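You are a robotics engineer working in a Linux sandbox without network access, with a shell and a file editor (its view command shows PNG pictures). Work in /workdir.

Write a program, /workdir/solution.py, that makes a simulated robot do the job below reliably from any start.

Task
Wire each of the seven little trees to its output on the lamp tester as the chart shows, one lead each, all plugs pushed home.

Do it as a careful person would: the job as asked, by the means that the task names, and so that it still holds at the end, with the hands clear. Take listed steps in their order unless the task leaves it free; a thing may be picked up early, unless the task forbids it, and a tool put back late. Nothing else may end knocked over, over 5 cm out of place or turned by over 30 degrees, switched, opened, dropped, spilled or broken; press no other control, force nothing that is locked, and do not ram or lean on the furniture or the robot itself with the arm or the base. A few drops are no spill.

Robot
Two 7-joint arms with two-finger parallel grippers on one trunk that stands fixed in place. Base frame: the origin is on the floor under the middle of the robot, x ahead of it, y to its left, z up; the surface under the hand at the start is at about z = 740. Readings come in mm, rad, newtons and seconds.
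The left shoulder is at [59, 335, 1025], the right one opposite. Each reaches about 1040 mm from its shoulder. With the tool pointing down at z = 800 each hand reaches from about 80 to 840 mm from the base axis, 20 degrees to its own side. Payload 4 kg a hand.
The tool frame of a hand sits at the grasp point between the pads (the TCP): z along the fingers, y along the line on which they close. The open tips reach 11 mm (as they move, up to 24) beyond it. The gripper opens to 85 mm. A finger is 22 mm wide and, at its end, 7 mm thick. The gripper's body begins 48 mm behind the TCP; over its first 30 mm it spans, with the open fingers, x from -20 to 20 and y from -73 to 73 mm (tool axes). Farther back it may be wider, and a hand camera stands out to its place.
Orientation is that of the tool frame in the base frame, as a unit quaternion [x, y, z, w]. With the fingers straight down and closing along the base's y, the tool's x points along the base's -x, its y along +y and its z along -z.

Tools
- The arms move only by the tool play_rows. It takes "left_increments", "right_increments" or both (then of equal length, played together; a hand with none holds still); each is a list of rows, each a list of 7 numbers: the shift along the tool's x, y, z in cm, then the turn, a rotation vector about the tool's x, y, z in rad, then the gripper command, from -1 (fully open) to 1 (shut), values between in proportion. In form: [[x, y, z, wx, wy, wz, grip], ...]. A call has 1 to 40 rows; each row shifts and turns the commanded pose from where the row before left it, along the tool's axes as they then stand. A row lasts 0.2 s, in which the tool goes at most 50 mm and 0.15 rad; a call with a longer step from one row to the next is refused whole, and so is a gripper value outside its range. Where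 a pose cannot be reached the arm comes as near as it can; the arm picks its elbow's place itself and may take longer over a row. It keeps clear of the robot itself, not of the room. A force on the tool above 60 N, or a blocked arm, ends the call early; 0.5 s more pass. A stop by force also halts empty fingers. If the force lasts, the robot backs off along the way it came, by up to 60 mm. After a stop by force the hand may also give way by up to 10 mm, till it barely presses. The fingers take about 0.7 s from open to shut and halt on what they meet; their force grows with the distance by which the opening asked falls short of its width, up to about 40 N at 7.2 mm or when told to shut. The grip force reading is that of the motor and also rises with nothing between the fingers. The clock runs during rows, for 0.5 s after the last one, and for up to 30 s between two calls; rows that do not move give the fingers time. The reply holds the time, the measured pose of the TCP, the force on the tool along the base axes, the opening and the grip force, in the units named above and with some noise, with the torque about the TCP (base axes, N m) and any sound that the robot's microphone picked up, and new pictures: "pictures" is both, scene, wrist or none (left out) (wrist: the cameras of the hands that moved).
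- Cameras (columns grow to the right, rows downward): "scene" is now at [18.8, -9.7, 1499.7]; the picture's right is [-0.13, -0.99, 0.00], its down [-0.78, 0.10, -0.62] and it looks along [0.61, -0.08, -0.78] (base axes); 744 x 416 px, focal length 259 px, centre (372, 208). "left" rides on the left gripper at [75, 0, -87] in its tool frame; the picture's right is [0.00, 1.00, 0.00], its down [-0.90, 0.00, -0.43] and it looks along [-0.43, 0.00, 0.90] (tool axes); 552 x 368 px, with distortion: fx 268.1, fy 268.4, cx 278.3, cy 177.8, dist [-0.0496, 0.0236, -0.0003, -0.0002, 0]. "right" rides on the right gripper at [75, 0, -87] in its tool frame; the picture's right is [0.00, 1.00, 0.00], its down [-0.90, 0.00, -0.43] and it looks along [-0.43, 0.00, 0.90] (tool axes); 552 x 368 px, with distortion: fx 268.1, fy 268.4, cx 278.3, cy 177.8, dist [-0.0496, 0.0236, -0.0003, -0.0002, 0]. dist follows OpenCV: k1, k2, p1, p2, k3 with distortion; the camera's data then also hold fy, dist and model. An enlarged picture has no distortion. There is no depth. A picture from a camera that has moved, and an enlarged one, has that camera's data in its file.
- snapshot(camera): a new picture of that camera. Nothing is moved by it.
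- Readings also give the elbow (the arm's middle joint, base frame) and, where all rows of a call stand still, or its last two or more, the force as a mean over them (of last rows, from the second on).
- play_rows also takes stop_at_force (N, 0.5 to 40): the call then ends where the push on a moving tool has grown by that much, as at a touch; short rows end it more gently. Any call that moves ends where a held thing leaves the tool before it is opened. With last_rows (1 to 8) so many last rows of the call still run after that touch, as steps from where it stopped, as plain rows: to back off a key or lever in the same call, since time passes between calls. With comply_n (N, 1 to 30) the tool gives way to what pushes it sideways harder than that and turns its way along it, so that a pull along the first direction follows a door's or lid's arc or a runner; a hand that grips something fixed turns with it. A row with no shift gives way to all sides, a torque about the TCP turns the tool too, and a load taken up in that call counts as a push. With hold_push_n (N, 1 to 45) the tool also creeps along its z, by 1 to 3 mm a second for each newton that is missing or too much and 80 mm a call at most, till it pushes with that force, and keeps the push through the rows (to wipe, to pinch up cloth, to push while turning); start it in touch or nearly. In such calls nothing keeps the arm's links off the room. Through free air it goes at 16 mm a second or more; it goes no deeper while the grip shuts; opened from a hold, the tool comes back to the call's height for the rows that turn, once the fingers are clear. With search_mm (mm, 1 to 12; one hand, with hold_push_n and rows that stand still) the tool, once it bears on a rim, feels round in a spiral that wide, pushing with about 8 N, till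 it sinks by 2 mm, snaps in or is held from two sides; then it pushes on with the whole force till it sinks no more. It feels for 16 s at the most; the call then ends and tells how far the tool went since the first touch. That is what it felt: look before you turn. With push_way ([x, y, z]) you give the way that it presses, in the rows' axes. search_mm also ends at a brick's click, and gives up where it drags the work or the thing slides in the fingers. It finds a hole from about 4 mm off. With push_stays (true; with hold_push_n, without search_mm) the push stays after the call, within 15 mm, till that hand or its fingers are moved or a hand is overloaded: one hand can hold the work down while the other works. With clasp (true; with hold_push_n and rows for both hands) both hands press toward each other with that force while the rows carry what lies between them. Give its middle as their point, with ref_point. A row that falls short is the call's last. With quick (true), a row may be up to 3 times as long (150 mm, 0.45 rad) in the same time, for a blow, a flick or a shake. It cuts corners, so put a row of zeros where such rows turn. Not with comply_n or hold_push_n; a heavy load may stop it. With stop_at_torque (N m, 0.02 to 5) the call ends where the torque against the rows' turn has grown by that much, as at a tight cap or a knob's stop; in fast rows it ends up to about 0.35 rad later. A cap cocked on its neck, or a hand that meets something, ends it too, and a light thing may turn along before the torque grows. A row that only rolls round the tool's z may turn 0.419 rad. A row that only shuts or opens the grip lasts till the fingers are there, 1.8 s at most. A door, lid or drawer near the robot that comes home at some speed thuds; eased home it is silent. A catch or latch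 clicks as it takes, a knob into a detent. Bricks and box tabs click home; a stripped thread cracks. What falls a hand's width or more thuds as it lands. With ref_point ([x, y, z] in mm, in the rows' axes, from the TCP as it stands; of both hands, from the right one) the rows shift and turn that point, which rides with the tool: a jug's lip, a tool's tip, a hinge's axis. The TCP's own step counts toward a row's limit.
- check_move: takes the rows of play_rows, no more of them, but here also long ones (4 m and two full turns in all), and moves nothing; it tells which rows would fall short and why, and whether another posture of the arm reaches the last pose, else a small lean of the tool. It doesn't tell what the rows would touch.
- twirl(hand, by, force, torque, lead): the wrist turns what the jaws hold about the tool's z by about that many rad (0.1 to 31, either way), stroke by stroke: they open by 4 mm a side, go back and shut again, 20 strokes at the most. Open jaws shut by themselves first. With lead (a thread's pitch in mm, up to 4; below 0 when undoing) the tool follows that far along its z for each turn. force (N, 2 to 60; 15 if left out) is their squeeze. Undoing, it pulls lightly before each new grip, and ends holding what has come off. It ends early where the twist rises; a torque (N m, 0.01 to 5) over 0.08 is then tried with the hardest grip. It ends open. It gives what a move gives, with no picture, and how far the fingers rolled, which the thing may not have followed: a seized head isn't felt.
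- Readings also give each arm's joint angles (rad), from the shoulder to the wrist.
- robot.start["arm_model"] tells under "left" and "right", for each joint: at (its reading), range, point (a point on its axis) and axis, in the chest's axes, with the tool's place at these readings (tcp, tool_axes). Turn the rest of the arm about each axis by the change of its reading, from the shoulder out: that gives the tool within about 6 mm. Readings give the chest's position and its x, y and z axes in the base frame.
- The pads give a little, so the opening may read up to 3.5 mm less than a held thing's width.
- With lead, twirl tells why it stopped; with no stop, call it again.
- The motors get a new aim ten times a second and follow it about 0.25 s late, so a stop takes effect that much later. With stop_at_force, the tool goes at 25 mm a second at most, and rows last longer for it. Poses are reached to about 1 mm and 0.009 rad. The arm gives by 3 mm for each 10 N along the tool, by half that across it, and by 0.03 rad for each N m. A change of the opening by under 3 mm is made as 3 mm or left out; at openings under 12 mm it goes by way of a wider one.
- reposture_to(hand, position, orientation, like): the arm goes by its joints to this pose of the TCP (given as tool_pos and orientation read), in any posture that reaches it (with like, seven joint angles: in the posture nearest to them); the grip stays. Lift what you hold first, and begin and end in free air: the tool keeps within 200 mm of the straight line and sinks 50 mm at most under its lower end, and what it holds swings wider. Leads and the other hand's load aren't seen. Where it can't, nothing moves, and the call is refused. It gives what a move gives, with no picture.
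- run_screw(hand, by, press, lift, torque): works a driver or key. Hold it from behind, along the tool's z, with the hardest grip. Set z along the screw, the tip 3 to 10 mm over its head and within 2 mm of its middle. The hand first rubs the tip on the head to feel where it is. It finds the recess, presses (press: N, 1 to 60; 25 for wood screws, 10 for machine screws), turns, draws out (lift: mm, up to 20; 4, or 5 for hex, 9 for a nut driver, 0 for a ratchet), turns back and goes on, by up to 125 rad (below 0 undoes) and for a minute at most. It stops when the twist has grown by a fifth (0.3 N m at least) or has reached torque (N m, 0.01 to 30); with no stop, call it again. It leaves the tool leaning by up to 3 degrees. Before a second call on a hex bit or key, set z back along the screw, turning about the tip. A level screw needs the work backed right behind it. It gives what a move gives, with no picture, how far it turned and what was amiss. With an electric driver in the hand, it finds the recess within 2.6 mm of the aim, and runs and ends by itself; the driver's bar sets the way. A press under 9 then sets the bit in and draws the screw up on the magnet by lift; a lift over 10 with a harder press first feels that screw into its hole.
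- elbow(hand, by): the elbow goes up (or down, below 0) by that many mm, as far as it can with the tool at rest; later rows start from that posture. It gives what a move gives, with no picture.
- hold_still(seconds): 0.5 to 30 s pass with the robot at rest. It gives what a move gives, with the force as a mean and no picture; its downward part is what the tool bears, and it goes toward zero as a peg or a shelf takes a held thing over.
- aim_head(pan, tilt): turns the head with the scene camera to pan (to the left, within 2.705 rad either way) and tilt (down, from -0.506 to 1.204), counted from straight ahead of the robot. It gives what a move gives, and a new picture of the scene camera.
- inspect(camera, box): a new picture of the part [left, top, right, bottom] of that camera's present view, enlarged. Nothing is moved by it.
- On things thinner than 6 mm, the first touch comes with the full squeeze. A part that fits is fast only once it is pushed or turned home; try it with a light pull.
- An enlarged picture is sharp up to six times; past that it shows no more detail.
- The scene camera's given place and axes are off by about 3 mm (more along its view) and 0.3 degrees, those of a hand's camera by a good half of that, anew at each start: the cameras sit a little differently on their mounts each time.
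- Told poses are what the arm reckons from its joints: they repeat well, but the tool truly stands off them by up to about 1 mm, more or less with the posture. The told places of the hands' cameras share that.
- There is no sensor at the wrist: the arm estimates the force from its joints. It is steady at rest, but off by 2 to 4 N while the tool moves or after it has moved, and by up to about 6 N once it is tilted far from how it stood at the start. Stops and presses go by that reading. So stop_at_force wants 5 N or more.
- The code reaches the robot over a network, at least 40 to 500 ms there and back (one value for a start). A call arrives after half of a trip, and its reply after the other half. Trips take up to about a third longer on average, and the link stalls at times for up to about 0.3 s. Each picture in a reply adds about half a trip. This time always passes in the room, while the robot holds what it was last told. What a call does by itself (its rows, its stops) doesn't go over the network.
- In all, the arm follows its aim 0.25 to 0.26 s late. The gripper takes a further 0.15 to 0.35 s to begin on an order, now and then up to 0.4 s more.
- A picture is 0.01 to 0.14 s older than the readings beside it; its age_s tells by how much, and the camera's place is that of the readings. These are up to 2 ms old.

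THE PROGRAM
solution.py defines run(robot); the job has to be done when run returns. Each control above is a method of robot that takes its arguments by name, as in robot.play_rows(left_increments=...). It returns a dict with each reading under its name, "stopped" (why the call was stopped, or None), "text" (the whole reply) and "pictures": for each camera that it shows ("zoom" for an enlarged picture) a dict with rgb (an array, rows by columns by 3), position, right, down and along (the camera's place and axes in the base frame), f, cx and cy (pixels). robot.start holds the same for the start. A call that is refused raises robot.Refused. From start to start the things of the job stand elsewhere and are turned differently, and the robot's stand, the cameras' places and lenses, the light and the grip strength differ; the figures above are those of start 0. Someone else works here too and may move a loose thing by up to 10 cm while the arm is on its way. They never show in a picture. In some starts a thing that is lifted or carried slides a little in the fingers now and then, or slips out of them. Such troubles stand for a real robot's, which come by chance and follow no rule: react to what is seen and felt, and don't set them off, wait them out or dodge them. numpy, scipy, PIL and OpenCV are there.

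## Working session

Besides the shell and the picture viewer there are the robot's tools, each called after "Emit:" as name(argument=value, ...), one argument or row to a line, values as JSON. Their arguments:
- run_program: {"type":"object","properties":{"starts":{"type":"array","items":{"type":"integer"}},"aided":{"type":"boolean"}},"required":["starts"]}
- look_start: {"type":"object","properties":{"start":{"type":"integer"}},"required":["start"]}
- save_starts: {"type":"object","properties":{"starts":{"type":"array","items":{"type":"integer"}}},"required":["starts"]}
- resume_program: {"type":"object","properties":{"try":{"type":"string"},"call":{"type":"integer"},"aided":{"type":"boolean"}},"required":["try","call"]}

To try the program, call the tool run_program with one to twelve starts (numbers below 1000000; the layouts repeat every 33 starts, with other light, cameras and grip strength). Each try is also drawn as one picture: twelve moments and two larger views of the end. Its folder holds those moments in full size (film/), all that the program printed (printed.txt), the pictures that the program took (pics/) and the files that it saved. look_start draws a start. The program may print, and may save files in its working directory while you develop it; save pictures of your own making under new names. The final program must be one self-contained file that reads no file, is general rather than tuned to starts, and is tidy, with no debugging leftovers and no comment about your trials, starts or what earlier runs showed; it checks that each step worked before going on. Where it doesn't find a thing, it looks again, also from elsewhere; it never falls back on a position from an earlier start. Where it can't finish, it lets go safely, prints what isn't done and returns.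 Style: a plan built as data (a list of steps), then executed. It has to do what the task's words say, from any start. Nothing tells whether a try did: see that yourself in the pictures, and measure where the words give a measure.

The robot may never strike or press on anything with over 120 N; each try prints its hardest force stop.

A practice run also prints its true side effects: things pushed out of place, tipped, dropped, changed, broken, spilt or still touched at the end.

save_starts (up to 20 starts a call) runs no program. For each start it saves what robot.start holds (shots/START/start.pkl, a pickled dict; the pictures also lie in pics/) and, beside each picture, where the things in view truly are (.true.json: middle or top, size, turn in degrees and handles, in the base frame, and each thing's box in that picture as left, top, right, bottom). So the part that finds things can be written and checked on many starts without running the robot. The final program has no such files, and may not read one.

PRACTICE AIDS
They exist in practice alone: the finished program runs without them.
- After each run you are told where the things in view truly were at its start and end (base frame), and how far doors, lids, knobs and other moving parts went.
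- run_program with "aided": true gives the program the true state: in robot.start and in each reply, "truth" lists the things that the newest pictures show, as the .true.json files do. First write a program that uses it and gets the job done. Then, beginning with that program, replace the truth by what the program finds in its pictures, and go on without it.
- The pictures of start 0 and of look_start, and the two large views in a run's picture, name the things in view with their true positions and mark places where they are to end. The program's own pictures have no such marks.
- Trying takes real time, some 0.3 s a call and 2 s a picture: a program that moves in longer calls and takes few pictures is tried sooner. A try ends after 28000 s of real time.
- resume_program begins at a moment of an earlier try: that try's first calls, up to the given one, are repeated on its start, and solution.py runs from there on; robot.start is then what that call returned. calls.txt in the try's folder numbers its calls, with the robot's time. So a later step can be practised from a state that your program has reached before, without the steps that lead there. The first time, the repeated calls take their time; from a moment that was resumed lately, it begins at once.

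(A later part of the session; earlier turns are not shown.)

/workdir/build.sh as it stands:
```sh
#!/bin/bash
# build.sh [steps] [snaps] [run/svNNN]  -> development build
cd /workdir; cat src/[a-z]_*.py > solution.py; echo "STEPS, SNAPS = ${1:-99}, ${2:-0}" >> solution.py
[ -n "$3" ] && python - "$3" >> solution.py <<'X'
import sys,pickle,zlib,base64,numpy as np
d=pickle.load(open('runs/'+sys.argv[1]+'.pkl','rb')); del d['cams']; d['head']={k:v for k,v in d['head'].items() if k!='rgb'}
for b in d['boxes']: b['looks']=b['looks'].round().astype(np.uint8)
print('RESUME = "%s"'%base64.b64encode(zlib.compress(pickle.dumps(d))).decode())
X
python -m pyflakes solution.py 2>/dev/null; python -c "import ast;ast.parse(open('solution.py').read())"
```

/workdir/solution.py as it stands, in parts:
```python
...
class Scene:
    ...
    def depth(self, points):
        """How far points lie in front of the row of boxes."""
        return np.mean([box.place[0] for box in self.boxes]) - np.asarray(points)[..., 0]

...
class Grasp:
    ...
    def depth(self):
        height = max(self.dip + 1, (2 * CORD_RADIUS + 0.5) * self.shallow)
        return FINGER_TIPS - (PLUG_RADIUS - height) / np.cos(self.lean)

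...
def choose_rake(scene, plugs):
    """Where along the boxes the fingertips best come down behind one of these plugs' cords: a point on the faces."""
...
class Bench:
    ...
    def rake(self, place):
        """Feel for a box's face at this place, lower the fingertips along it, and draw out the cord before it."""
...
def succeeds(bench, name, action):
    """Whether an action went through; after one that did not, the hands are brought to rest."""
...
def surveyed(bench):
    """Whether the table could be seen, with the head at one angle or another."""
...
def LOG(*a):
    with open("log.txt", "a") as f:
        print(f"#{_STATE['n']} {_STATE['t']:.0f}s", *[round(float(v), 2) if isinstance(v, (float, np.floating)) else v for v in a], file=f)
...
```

```bash
cd /workdir; cat src/a_head.py src/d_hands.py
```

```text
"""Wire each little tree to its output on the lamp tester, as the chart shows.

The head camera finds the boxes, reads the chart and follows every cord from plug to
plug. The hands move one plug at a time, aim by their own cameras and push until the
plug snaps home. Lengths are in mm, angles in rad. A yaw is the way in which a pin points.
"""
from contextlib import suppress
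from dataclasses import dataclass, field, replace
from functools import cached_property, lru_cache
from itertools import combinations, cycle

import cv2
import numpy as np
from scipy import ndimage
from scipy.optimize import linear_sum_assignment
from scipy.spatial import cKDTree
from scipy.spatial.transform import Rotation

# The things of the job. Places along a plug count from the middle of its body.
TABLE = 740.0
PLUG_RADIUS, CORD_RADIUS = 7.0, 2.0
PLUG_Z = TABLE + PLUG_RADIUS
CORD_Z = TABLE + CORD_RADIUS
SOCKET_Z = TABLE + 30.0
RING_RADIUS = 8.0
BODY_END, PIN_END, CONE_END = 13.0, 27.0, -23.0
CORD_LENGTH, CORD_STRIDE, LONE_CORD = 441.0, 7.0, 260.0
TROUGH_TOP, TREE_TOP = TABLE + 55.0, TABLE + 165.0
LEADS_DEPTH = 320.0
LEADS_HALF_WIDTH = 600.0

# The hands. Heights are those of the grasp point between the pads.
FINGER_TIPS, FINGER_WIDTH, FINGER_THICKNESS = 24.0, 22.0, 7.0
GRASP_Z = TABLE + FINGER_TIPS + 1.0
CARRY_Z = TABLE + 78.0
HOVER_Z = TABLE + 110.0
HOIST_Z, TRAIL_Z = TABLE + 530.0, TABLE + 410.0
TRAIL_LENGTH, TRAIL_SLIDE, TRAIL_ROLL, LAID_LENGTH = 230.0, 75.0, 25.0, 355.0
UPPER_ARM, FOREARM, WRIST_TO_TOOL = 421.0, 314.0, 310.0
HOME_POSTURE = [-0.9, 0.25, -0.6, 1.8, 0.2, 1.1, 1.8]
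PUSH_RESERVE = 32.0
SAG = 0.08  # how far the tool sinks for each newton of a level push
RAKE_PITCH, RAKE_ROOM, RAKE_LENGTH = -0.4, 27.0, 55.0
GRASP_LEANS = (0, -0.1, 0.1, -0.2, 0.2, -0.3, 0.3)
GRIP_AT, BEHIND_PLUG = -10.0, -42.0
WIDE, OPEN, PINCH, FORK, SLIM, SHUT = 85.0, 21.0, 13.0, 9.0, 3.0, 0.0

HEAD_ANGLES = [(0, 0.85), (0.15, 0.75), (-0.15, 0.95), (0.4, 0.85), (-0.4, 0.85)]
TRIES, ROUNDS = 8, 2

UP = np.array([0.0, 0.0, 1.0])


class Mishap(Exception):
    """A step did not go as it should; it may be tried again after a new look."""


# ---------------------------------------------------------------- geometry and pictures

def ahead(yaw):
    return np.array([np.cos(yaw), np.sin(yaw), 0.0])


def leftward(yaw):
    return ahead(yaw + np.pi / 2)


def wrap(angle):
    return (angle + np.pi) % (2 * np.pi) - np.pi


def at_height(point, z):
    return np.array([point[0], point[1], z], float)


def local(points, origin, yaw):
    """Level coordinates (ahead, leftward) of points in a frame that stands at origin."""
    frame = np.array([ahead(yaw)[:2], leftward(yaw)[:2]])
    return (np.asarray(points)[..., :2] - origin[:2]) @ frame.T


def project(cam, points):
    """Pixels (column, row) of base-frame points."""
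    axes = np.array([cam["right"], cam["down"], cam["along"]], np.float32)
    q = (np.asarray(points, np.float32) - np.asarray(cam["position"], np.float32)) @ axes.T
    depth = np.maximum(q[..., 2], 1.0)
    x, y = q[..., 0] / depth, q[..., 1] / depth
    if "dist" in cam:
        k1, k2, p1, p2, k3 = (float(k) for k in cam["dist"])
        r2 = np.minimum(x * x + y * y, 4.0)
        gain = 1 + r2 * (k1 + r2 * (k2 + r2 * k3))
        x, y = (x * gain + 2 * p1 * x * y + p2 * (r2 + 2 * x * x),
                y * gain + 2 * p2 * x * y + p1 * (r2 + 2 * y * y))
    return np.stack([cam["cx"] + cam["f"] * x, cam["cy"] + cam.get("fy", cam["f"]) * y], -1)


def slide_to_height(points, eye, z):
    """Where the lines of sight from eye through points meet the height z."""
    rays = np.asarray(points, float) - eye
    return eye + rays * ((z - eye[2]) / rays[..., 2:])


class View:
    """A plane as some pictures show it: pixel (row, col) is origin + row*down + col*right."""

    def __init__(self, cams, origin, down, right, shape):
        self.origin, self.down, self.right = origin, down, right
        self.step = np.linalg.norm(right)
        self.eye = np.asarray(cams[0]["position"], float)
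        points = self.place(*np.indices(shape, np.float32))
        self.rgb = np.zeros((*shape, 3), np.float32)
        best = np.zeros(shape, np.float32)
        for cam in cams:
            u, v = np.moveaxis(project(cam, points).astype(np.float32), -1, 0).copy()
            height, width = cam["rgb"].shape[:2]
            margin = np.minimum(np.minimum(u, width - 1 - u), np.minimum(v, height - 1 - v))
            part = cv2.remap(np.asarray(cam["rgb"], np.float32), u, v, cv2.INTER_LINEAR)
            np.copyto(self.rgb, part, where=(margin > best)[..., None])
            best = np.maximum(best, margin)
        self.seen = best > 0

    @classmethod
    def level(cls, cams, origin, yaw, along, across, step=1.0):
        """The level plane through origin, over two ranges of the frame that stands there."""
        corner = origin + along[1] * ahead(yaw) + across[1] * leftward(yaw)
        shape = [int((high - low) / step) + 1 for low, high in (along, across)]
        return cls(cams, corner, -step * ahead(yaw), -step * leftward(yaw), shape)

    @classmethod
    def upright(cls, cams, origin, yaw, half_height, half_width, step):
        """The upright plane through origin that faces a pin with this yaw."""
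        corner = origin + half_height * UP + half_width * leftward(yaw)
        shape = [int(2 * half / step) + 1 for half in (half_height, half_width)]
        return cls(cams, corner, -step * UP, -step * leftward(yaw), shape)

    def place(self, rows, cols):
        return self.origin + np.multiply.outer(rows, self.down) + np.multiply.outer(cols, self.right)

    def pixel(self, points):
        """(rows, cols) of points in the plane; a level plane also takes them without z."""
        n = np.shape(points)[-1]
        offset = points - self.origin[:n]
        return np.array([offset @ axis[:n] / (axis @ axis) for axis in (self.down, self.right)])

    def sample(self, image, points, order=1, outside=0.0):
        return ndimage.map_coordinates(image, self.pixel(points), order=order, cval=outside)


def blur(image, sigma):
    return cv2.GaussianBlur(image, (0, 0), sigma)


def peaks(image, spacing, floor):
    """(rows, cols) of the local maxima above floor."""
    return np.nonzero((image >= cv2.dilate(image, np.ones((spacing, spacing)))) & (image > floor))


def grid(*ranges):
    """All combinations of the values in the ranges, one a row."""
    return np.stack(np.meshgrid(*ranges, indexing="ij"), -1).reshape(-1, len(ranges))


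def span(low, high, step):
    return np.arange(low, high + step / 2, step)


# ---------------------------------------------------------------- the hands

FINGERS_DOWN = np.diag([-1.0, 1.0, -1.0])

# Points on the outside of a hand that stands open for a plug, and of its camera, in the tool frame.
HULL = np.concatenate(
    [grid([-x, 0, x], [-y, 0, y], [z]) for z, x, y in (
        (24, 11, 17), (16, 11, 21), (3, 11, 22), (-10, 11, 23), (-18, 19, 33), (-27, 19, 42), (-33, 19, 45),
        (-39, 19, 49), (-45, 20, 52), (-55, 20, 58), (-66, 20, 64), (-90, 36, 45), (-130, 36, 45))]
    + [grid([55, 95], [-25, 25], [-70, -105])])


@dataclass(frozen=True)
class Pose:
    """A place of the tool. Its camera is behind it; lean rolls it about the way ahead."""
    place: np.ndarray
    yaw: float
    lean: float = 0.0
    pitch: float = 0.0

    @property
    def axes(self):
        return Rotation.from_euler("ZXY", [self.yaw, self.lean, self.pitch]).as_matrix() @ FINGERS_DOWN

    def moved(self, forward=0.0, left=0.0, up=0.0):
        return replace(self, place=self.place + forward * ahead(self.yaw) + left * leftward(self.yaw) + up * UP)

    def drawn_back(self, distance):
        return replace(self, place=self.place - distance * self.axes[:, 2])

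    def at(self, z):
        return replace(self, place=at_height(self.place, z))

    def hull(self):
        return self.place + HULL @ self.axes.T

    def clear_of(self, boxes, margin=3.0):
        return not any(box.holds(self.hull(), margin).any() for box in boxes)

    def steps_to(self, goal, stride):
        start, end = (np.array([*p.place, p.yaw, p.lean, p.pitch]) for p in (self, goal))
        change = end - start
        count = int(max(np.linalg.norm(change[:3]) / stride, np.linalg.norm(change[3:]) / 0.14)) + 1
        return [Pose(v[:3], *v[3:]) for v in np.linspace(start, end, count + 1)[1:]]


class Hand:
    """An arm with its gripper and camera."""

    def __init__(self, robot, name):
        self.robot, self.name = robot, name
        self.side = 1 if name == "left" else -1
        self.shoulder = np.array([59.0, 335.0 * self.side, 1025.0])
        self.home = Pose(np.array([395.0, 480.0 * self.side, 990.0]), self.side * np.pi / 2)
        self.reply = robot.start
        self.opening = self.width
        self.depth = GRASP_Z - PLUG_Z  # how far beyond the grasp point the held plug's axis lies
        self.camera_shift = 0.0
        self.heard_snap = False

    def own_yaw(self, yaw):
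        """The same yaw, counted within the range through which this wrist turns."""
        middle = 1.96 * self.side
        return middle + wrap(yaw - middle)

    def wrist(self, pose):
        """Where the wrist is in this pose, from the shoulder."""
        return pose.place - WRIST_TO_TOOL * pose.axes[:, 2] - self.shoulder

    def reaches(self, pose):
        return 258 < np.linalg.norm(self.wrist(pose)) < 722 and -0.42 < self.side * self.own_yaw(pose.yaw) < 4.3

    def ease(self, pose):
        """How far this pose is from an upright upper arm, a folded wrist and a straight elbow."""
        wrist = self.wrist(pose)
        distance = np.linalg.norm(wrist)
        spread = (UPPER_ARM ** 2 + distance ** 2 - FOREARM ** 2) / (2 * UPPER_ARM * distance)
        rise = np.arcsin(wrist[2] / distance) + np.arccos(np.clip(spread, -1, 1))
        elbow = UPPER_ARM * (np.cos(rise) * ahead(np.arctan2(wrist[1], wrist[0])) + np.sin(rise) * UP)
        fold = np.arccos(np.clip((wrist - elbow) @ pose.axes[:, 2] / FOREARM, -1, 1))
        return min(np.pi / 2 - 0.1 - rise, 2.04 - fold, (720 - distance) / 200)

    def hoisted(self, place, z=HOIST_Z):
        """The easiest pose at this height from which a lead hangs over a place.

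        The hand faces the boxes as nearly as its wrist allows, since turning it later twists the cord.
        """
        x, y, _ = place - self.shoulder
        yaw = self.side * max(0.0, np.arctan2(self.side * y, x) - 0.2)
        poses = [Pose(at_height(place, z), yaw, pitch=pitch).moved(75 + 65 * pitch) for pitch in span(-0.7, 0, 0.05)]
        return max(poses, key=self.ease)

    @property
    def pose(self):
        axes = Rotation.from_quat(self.reply[f"{self.name}_orientation"]).as_matrix()
        yaw, lean, pitch = Rotation.from_matrix(axes @ FINGERS_DOWN).as_euler("ZXY")
        return Pose(np.array(self.reply[f"{self.name}_tool_pos"], float), self.own_yaw(yaw), lean, pitch)

    @property
    def width(self):
        return self.reply[f"{self.name}_grip_width"]

    @property
    def holds(self):
        return self.opening == SHUT and self.width > 0.8

    @property
    def holds_plug(self):
        return self.opening == SHUT and 12.3 < self.width < 15.0

    @property
    def camera(self):
        cam = self.reply["pictures"][self.name]
        return {**cam, "position": cam["position"] + self.camera_shift * np.asarray(cam["right"])}

    def rows(self, goals, stride, rest):
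        grip = 1 - 2 * min(self.opening, 85) / 85
        path = [self.pose]
        for goal in goals:
            path += path[-1].steps_to(replace(goal, yaw=self.own_yaw(goal.yaw)), stride)
        return [[*(a.axes.T @ (b.place - a.place) / 10).tolist(),
                 *Rotation.from_matrix(a.axes.T @ b.axes).as_rotvec().tolist(), grip]
                for a, b in zip(path, path[1:])] + [[0.0] * 6 + [grip]] * rest

    def play(self, rows, look=False, **options):
        """Play rows; returns why they were stopped, or None."""
        for first in range(0, len(rows), 40):
            pictures = "wrist" if look and first + 40 >= len(rows) else "none"
            self.reply = self.robot.play_rows(**{f"{self.name}_increments": rows[first:first + 40]},
                                              pictures=pictures, **options)
            self.heard_snap |= any("heard" in line and "snap" in line for line in self.reply["text"].splitlines())
            if self.reply["stopped"]:
                break
        return self.reply["stopped"]

    def move(self, *goals, stride=45.0, look=False, slack=2.0):
        """Go through free air by way of these poses, and make sure of arriving within slack."""
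        goal = goals[-1]
        stopped = self.play(self.rows(goals, stride, rest=2), look)
        if not stopped and np.linalg.norm(self.pose.place - goal.place) > slack:
            stopped = self.play(self.rows([goal], stride, rest=2), look)
        if stopped:
            raise Mishap(f"the {self.name} hand was stopped: {stopped}")
        pose = self.pose
        if np.linalg.norm(pose.place - goal.place) > slack + 3 or np.linalg.norm(pose.axes - goal.axes) > 0.08:
            raise Mishap(f"the {self.name} hand fell short of its aim")

    def feel(self, *goals, force=6.0, stride=5.0):
        """Go slowly by way of these poses; returns whether a touch ended the move."""
        return bool(self.play(self.rows(goals, stride, rest=0), stop_at_force=force))

    def set_opening(self, opening):
        self.opening = opening
        self.play(self.rows([], 0, rest=2))

    def push(self, force, wiggle=0.0, **options):
        """Push ahead with this force. A wiggle goes round a circle of that radius, and takes up the arm's sag."""
        pose = self.pose.drawn_back(SAG * force)
        circle = [pose.moved(left=wiggle * np.sin(turn), up=wiggle * np.cos(turn))
                  for turn in span(0, 4 * np.pi, np.pi / 3)] + [pose]
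        rows = self.rows([], 0, rest=6) + self.rows(circle if wiggle else [], 5, rest=4)
        self.play(rows, hold_push_n=force, push_way=[-1, 0, 0], **options)

    def back_off(self):
        """Draw back until the hand has stopped pushing."""
        for _ in range(5):
            self.play(self.rows([self.pose.moved(-12)], 6, rest=0))
            if ahead(self.pose.yaw) @ self.reply[f"{self.name}_force"] > -7:
                break

    def park(self):
        """Rise along the fingers, clear of the trees, go out of the head camera's view and unwind the arm."""
        pose = self.pose
        if np.linalg.norm(pose.place - self.home.place) > 10:
            if pose.place[2] < TREE_TOP + 30:
                out = pose.drawn_back(max(0.0, HOVER_Z - pose.place[2]))
                self.move(out, replace(out, place=at_height(out.place - [40, 0, 0], TREE_TOP + 45)), slack=15)
            self.move(self.home, slack=15)
        if abs(np.subtract(self.reply[f"{self.name}_joint angles"], HOME_POSTURE)).max() > 0.9:
            LOG("reposture", self.name, self.reply[f"{self.name}_joint angles"])
            with suppress(self.robot.Refused):
                self.reply = self.robot.reposture_to(
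                    hand=self.name, position=self.home.place.tolist(), like=HOME_POSTURE,
                    orientation=Rotation.from_matrix(self.home.axes).as_quat().tolist())


class HeadError:
    """How the places that the head camera gives are off: by a shift, a stretch and a turn, learnt from the hands."""

    def __init__(self):
        self.terms, self.offsets = np.diag([0.3, 0.3, 150.0, 400.0]), np.zeros(4)

    @staticmethod
    def terms_at(place):
        x, y = place[0] - 500, place[1]
        return np.array([[1, 0, x, -y], [0, 1, y, x]])

    def learn(self, place, found):
        self.terms = np.r_[self.terms, self.terms_at(place)]
        self.offsets = np.r_[self.offsets, (found - place)[:2]]

    @property
    def doubt(self):
        """How far off a corrected place may still be."""
        return 14.0 if self.offsets.any() else 22.0

    def corrected(self, place):
        fit = np.linalg.lstsq(self.terms, self.offsets, rcond=None)[0]
        return place + [*self.terms_at(place) @ fit, 0]


def centre_camera(hand):
    """The fingers centre the plug that they hold: take the camera's sideways error from that."""
    pose = hand.pose
    x, y, z = pose.axes.T
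    step = 0.25
    view = View([hand.camera], pose.place + hand.depth * z + 10 * x - 20 * y, -step * x, step * y, (220, 161))
    image = np.log(view.rgb.mean(2) + 25)
    mirrored = np.ascontiguousarray(image[:, 20:-20][:, ::-1])
    hand.camera_shift -= (cv2.matchTemplate(image, mirrored, cv2.TM_CCOEFF_NORMED).argmax() - 20) * step / 2


def find_socket(hand, socket, guess):
    """Where near guess the hand's camera sees this socket, by the empty rings of its box."""
    box = socket.box
    view = View.upright([hand.camera], guess, box.yaw, 24, 95, 0.5)
    rings = ring_map(view)
    empty = np.array([box.socket(k) - socket.place for k in range(box.count)
                      if k not in box.filled and abs(k - socket.index) * box.pitch < 80])
    shifts = grid(span(-14, 14, 0.5), span(-10, 10, 0.25)) @ np.array([ahead(box.yaw), leftward(box.yaw)])
    scores = ring_scores(view, rings, guess + shifts[:, None] + empty).clip(0)
    best = (scores ** 2).sum(1).argmax()
    LOG("rings", scores[best], shifts[best])
    if scores[best].max() < 0.27:
        raise Mishap(f"{socket} is not where it was")
    return guess + shifts[best]
```

```bash
cd /workdir/tmp; cat sv.py; python sv.py 2 0.65 045_start44/sv002 045_start44/sv023 045_start44/sv036 045_start44/sv060 045_start44/sv075 045_start44/sv096; ls ../runs/044_start44 | head -60; cat ../runs/044_start44/printed.txt | cut -c1-200
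```

```text
import sys,cv2,numpy as np
# sv.py cols scale files : survey overlays, cropped
cols=int(sys.argv[1]); k=float(sys.argv[2]); ims=[]
for f in sys.argv[3:]:
    i=cv2.imread('/workdir/runs/'+f+('' if '.' in f else '.jpg'))[20:,70:-70].copy(); cv2.putText(i,f,(3,i.shape[0]-6),0,.55,(0,255,255),1); ims.append(cv2.resize(i,None,fx=k,fy=k,interpolation=cv2.INTER_AREA))
while len(ims)%cols: ims.append(ims[0]*0)
cv2.imwrite('/workdir/tmp/m.png',np.vstack([np.hstack(ims[r:r+cols]) for r in range(0,len(ims),cols)]))
calls.txt
film
film.png
pics
printed.txt
solution.py
sv008.jpg
sv008.pkl
sv018.jpg
sv018.pkl
sv028.jpg
sv028.pkl
sv038.jpg
sv038.pkl
sv048.jpg
sv048.pkl
sv083.jpg
sv083.pkl
sv091.jpg
sv091.pkl
sv099.jpg
sv099.pkl
sv112.jpg
sv112.pkl
sv128.jpg
sv128.pkl
sv156.jpg
sv156.pkl
sv188.jpg
sv188.pkl
sv217.jpg
sv217.pkl
sv239.jpg
sv239.pkl
sv266.jpg
sv266.pkl
sv288.jpg
sv288.pkl
sv314.jpg
sv314.pkl
sv336.jpg
sv336.pkl
sv362.jpg
sv362.pkl
sv384.jpg
sv384.pkl
sv386.jpg
sv386.pkl
sv388.jpg
sv388.pkl
sv390.jpg
sv390.pkl
sv392.jpg
sv392.pkl
sv394.jpg
sv394.pkl
sv396.jpg
sv396.pkl
sv398.jpg
sv398.pkl
push a plug home into socket 4 of the long trough: the fingers came down on something
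push a plug home into socket 4 of the long trough: the fingers came down on something
push a plug home into socket 7 of the tester: no cord can be pinched
push a plug home into socket 7 of the tester: no cord can be pinched
push a plug home into socket 7 of the tester: no cord can be pinched
push a plug home into socket 7 of the tester: no cord can be pinched
push a plug home into socket 2 of the short trough: no cord can be pinched
push a plug home into socket 2 of the short trough: no cord can be pinched
push a plug home into socket 2 of the short trough: no cord can be pinched
push a plug home into socket 2 of the short trough: no cord can be pinched
push a plug home into socket 7 of the tester: no cord can be pinched
push a plug home into socket 7 of the tester: no cord can be pinched
push a plug home into socket 7 of the tester: no cord can be pinched
push a plug home into socket 7 of the tester: no cord can be pinched
push a plug home into socket 2 of the short trough: no cord can be pinched
push a plug home into socket 2 of the short trough: no cord can be pinched
push a plug home into socket 2 of the short trough: no cord can be pinched
push a plug home into socket 2 of the short trough: no cord can be pinched
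push a plug home into socket 7 of the tester: no cord can be pinched
push a plug home into socket 7 of the tester: no cord can be pinched
push a plug home into socket 7 of the tester: no cord can be pinched
push a plug home into socket 7 of the tester: no cord can be pinched
push a plug home into socket 2 of the short trough: no cord can be pinched
push a plug home into socket 2 of the short trough: no cord can be pinched
push a plug home into socket 2 of the short trough: no cord can be pinched
push a plug home into socket 2 of the short trough: no cord can be pinched
Not done: push a plug home into socket 7 of the tester
Not done: push a plug home into socket 2 of the short trough
```

View /workdir/tmp/m.png

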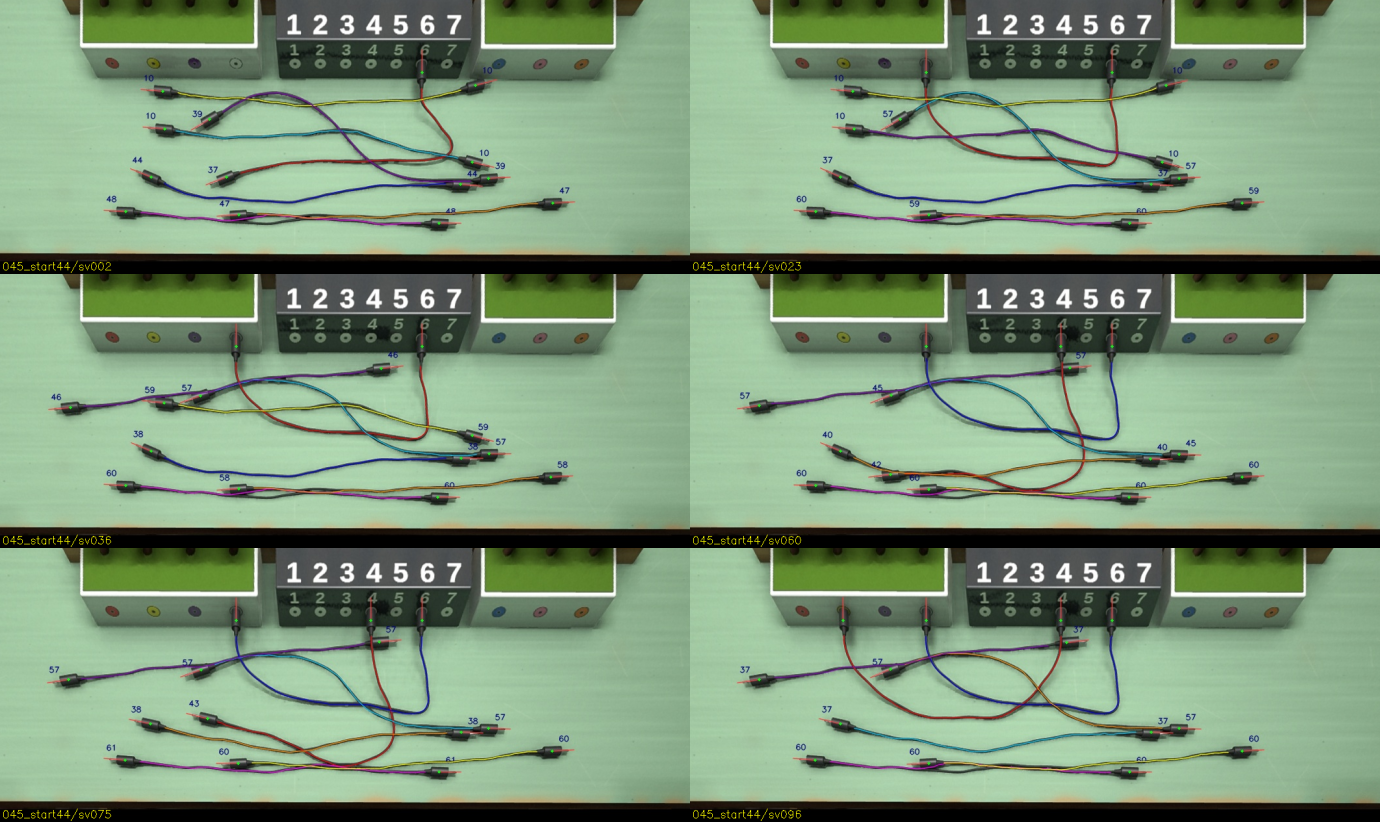

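```bash
cd /workdir; ./build.sh 7 0 044_start44/sv128; cat >> solution.py <<'X'
def carry_out(bench, plan):
    surveyed(bench)
    for n in range(2):
        scene = bench.scene
        rear = sorted(scene.unused, key=lambda p: scene.depth(p.cord).mean())[:2]
        LOG("rear", [p.place for p in rear], [scene.depth(p.cord).round() for p in rear[:1]])
        succeeds(bench, "rake", lambda b: b.rake(choose_rake(scene, rear)))
        surveyed(bench)
X
```

```text
(no output)
```

Emit:
resume_program(
  try="044_start44",
  call=102,
)

```text
start 44: the program ran to its end; ended at 261 s after 20 calls; force stops 0; side effects: none; picture: runs/046_start44/film.png
truly, at the start (base frame, mm): test lead middle [427.0, 55.0, 743.0]; lead plug middle [436.0, 299.0, 747.0], turned 177.0 degrees; lead plug middle [420.0, -189.0, 747.0], turned -1.0 degrees; test lead middle [445.0, -118.0, 742.0]; lead plug middle [440.0, 126.0, 747.0], turned -179.0 degrees; lead plug middle [452.0, -362.0, 747.0], turned 2.0 degrees; test lead middle [489.0, 21.0, 743.0]; lead plug middle [497.0, 265.0, 747.0], turned -2.0 degrees; lead plug middle [479.0, -222.0, 747.0], turned 177.0 degrees; test lead middle [561.0, -82.0, 744.0]; lead plug middle [581.0, 147.0, 747.0], turned -160.0 degrees; lead plug middle [509.0, -311.0, 747.0], turned 8.0 degrees; test lead middle [538.0, -4.0, 744.0]; lead plug middle [565.0, 238.0, 747.0], turned 175.0 degrees; lead plug middle [514.0, -246.0, 747.0], turned -22.0 degrees; test lead middle [528.0, -121.0, 743.0]
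truly, at the end (base frame, mm): test lead middle [426.0, 55.0, 743.0]; lead plug middle [436.0, 299.0, 747.0], turned 177.0 degrees; lead plug middle [419.0, -188.0, 747.0], turned -1.0 degrees; test lead middle [437.0, -118.0, 743.0]; lead plug middle [431.0, 125.0, 747.0], turned -177.0 degrees; lead plug middle [451.0, -362.0, 747.0], turned 3.0 degrees; test lead middle [469.0, 21.0, 743.0]; lead plug middle [490.0, 260.0, 747.0], turned -23.0 degrees; lead plug middle [479.0, -221.0, 747.0], turned 178.0 degrees; test lead middle [548.0, -38.0, 746.0]; lead plug middle [576.0, 185.0, 747.0], turned 21.0 degrees; lead plug middle [487.0, -265.0, 747.0], turned -178.0 degrees; test lead middle [551.0, -2.0, 743.0]; lead plug middle [565.0, 240.0, 747.0], turned 168.0 degrees; lead plug middle [514.0, -241.0, 747.0], turned -14.0 degrees; test lead middle [530.0, -74.0, 748.0]
#20 Not done:  4 long trough
#20 Not done:  4 tester
#20 Not done:  2 long trough
```

```bash
cd /workdir/tmp; cat ../runs/046_start44/log.txt | cut -c1-400; cat ../runs/046_start44/moves.txt | cut -c1-220; python sv.py 2 0.65 $(cd ../runs; ls 046_start44/sv*.jpg)
```

```text
#0 0s plan [6, 4, 2, 1, 3, 5, 7]
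#2 0s survey 14 ([633.0, -82.0], -0.1) ([633.6, 212.0], -0.2) ([631.8, -334.0], -0.1)
#2 0s rear [array([610.25, 235.54, 747.  ]), array([ 618.95, -245.71,  747.  ])] [array([21., 22., 24., 25., 26., 27., 28., 29., 30., 30., 30., 30., 30., 29., 29., 30., 31., 32., 33., 34., 36., 36., 36., 37., 38., 39., 40., 40., 40., 41., 41., 40.,
       39., 38., 37., 37., 36., 36., 35., 35., 35., 34., 34., 34., 34., 34., 34., 33., 33., 33., 33., 33., 33., 32., 31., 30., 29., 27., 26., 24., 22., 20., 19., 17.])]
#4 230s rake left [632.77  75.27 742.  ] [20.07  0.13 -0.01]
#5 232s rake down [ 17.67   0.03 -11.71]
#11 241s survey 14 ([633.0, -82.0], -0.1) ([633.6, 212.0], 0.0) ([631.8, -334.0], -0.1)
#11 241s rear [array([605.15, 226.74, 747.  ]), array([ 617.65, -236.11,  747.  ])] [array([32., 35., 39., 42., 46., 49., 53., 56., 59., 62., 65., 67., 68., 70., 71., 73., 75., 77., 79., 81., 82., 84., 84., 84., 83., 83., 82., 81., 80., 78., 76., 72.,
       68., 64., 61., 58., 54., 52., 49., 47., 45., 43., 41., 40., 38., 37., 35., 34., 33., 32., 31., 31., 31., 30., 29., 28., 28., 27., 26., 24., 23., 21., 19., 17.,
       16.])]
#13 249s rake right [632.77 -89.97 742.  ] [19.97 -0.23 -0.71]
#14 251s rake down [ 18.57  -0.13 -12.71]
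#20 261s survey 14 ([633.0, -82.0], 0.2) ([633.6, 212.0], -0.2) ([631.8, -334.0], -0.1)
#20 261s !! Not done: push a plug home into socket 4 of the long trough
#20 261s !! Not done: push a plug home into socket 4 of the tester
#20 261s !! Not done: push a plug home into socket 2 of the long trough
3 227.6 l 20 [599.7, 74.9, 779.6] [-0.3, 0.9, -1.0] 3.2 [0.1, 0.9, -0.7, 1.7, 1.3, 0.7, 1.6] 
4 229.6 l 7 [618.5, 75.4, 779.1] [1.1, -0.1, -2.0] 3.2 [0.1, 1.0, -0.7, 1.6, 1.3, 0.7, 1.6] 
5 231.8 l 7 [616.1, 75.3, 767.4] [-0.6, 0.1, -1.2] 3.2 [0.1, 1.0, -0.7, 1.6, 1.3, 0.7, 1.6] stopped in row 7 (left hand): the force on the tool changed by as much as was asked
6 234.9 l 13 [561.2, 75.6, 768.6] [1.4, -0.3, -1.3] 3.2 [0.2, 0.9, -0.6, 1.8, 1.4, 0.7, 1.4] 
7 236.1 l 3 [573.0, 74.8, 793.3] [0.1, 0.4, -1.2] 3.2 [0.2, 0.9, -0.7, 1.8, 1.3, 0.7, 1.5] 
8 238.0 l 7 [510.4, 75.8, 949.7] [0.1, 0.2, -1.7] 3.2 [0.0, 0.6, -0.9, 1.8, 1.0, 0.9, 1.8] 
9 241.3 l 14 [394.0, 479.6, 989.4] [0.6, 0.3, -2.0] 3.2 [-1.0, 0.3, -0.7, 1.8, 0.2, 1.1, 1.8] 
12 247.0 r 20 [598.2, -90.2, 779.7] [-0.7, -0.4, 2.2] 4.1 [0.0, 1.0, -0.8, 1.7, 1.4, 0.8, 1.5] 
13 248.9 r 7 [618.4, -90.2, 778.4] [-1.0, -1.1, 0.2] 4.1 [0.0, 1.0, -0.8, 1.6, 1.4, 0.8, 1.6] 
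14 251.1 r 7 [617.0, -90.1, 766.4] [0.0, -0.9, 3.2] 4.1 [0.0, 1.0, -0.8, 1.7, 1.4, 0.8, 1.6] stopped in row 7 (right hand): the force on the tool changed by as much as was asked
15 254.5 r 12 [561.1, -90.5, 767.7] [1.4, -1.9, -0.4] 1.9 [0.1, 0.9, -0.8, 1.8, 1.5, 0.8, 1.4] 
16 255.7 r 3 [572.5, -90.6, 792.5] [0.5, -1.1, 1.1] 1.9 [0.1, 0.9, -0.8, 1.8, 1.4, 0.8, 1.5] 
17 257.6 r 7 [509.8, -89.7, 950.2] [-0.7, -0.6, 0.1] 1.9 [-0.1, 0.6, -1.1, 1.8, 1.1, 1.0, 1.7] 
18 261.0 r 14 [395.7, -480.6, 990.9] [-1.4, -1.2, 0.1] 1.9 [-1.2, 0.4, -1.0, 1.8, 0.3, 1.2, 1.7] 
```

View /workdir/tmp/m.png

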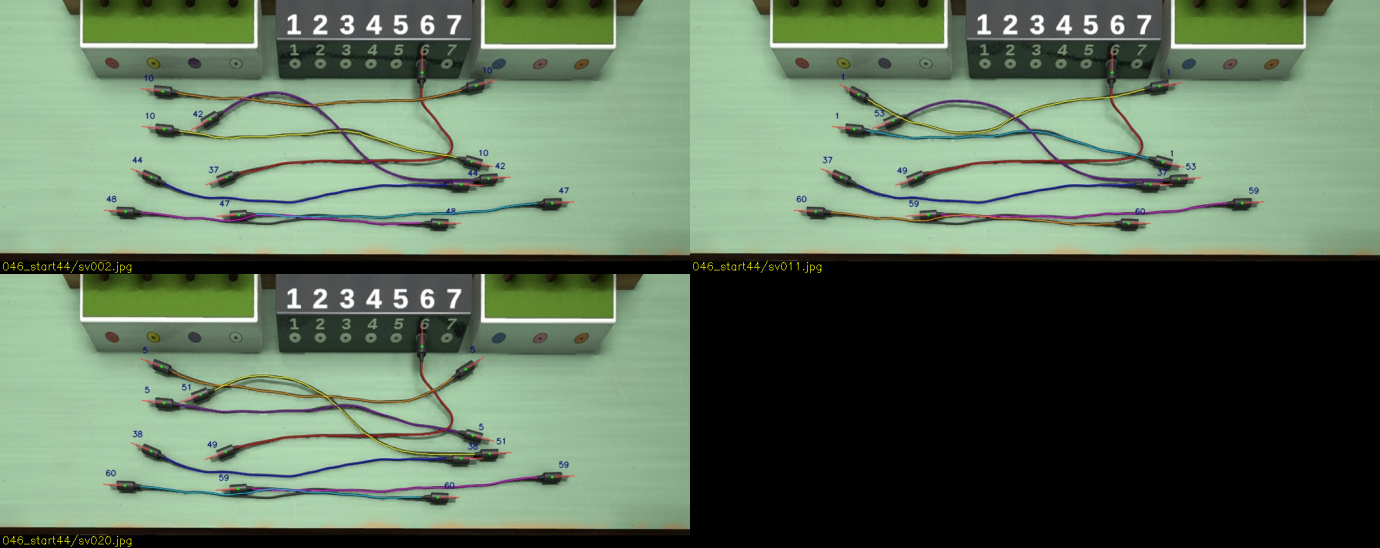

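```bash
cd /workdir; ./build.sh; timeout 500 python tmp/mock.py 0 2>&1 | tail -5 | cut -c1-200; git status 2>/dev/null | head -3; rm -f sv*.jpg sv*.pkl log.txt moves.txt; ls
```

```text
Not done: push a plug home into socket 5 of the tester
Not done: push a plug home into socket 3 of the short trough
Not done: push a plug home into socket 7 of the tester
Not done: push a plug home into socket 2 of the short trough
sim s 8322.4
build.sh
final.sh
pics
runs
shots
solution.py
src
start0
tmp
```

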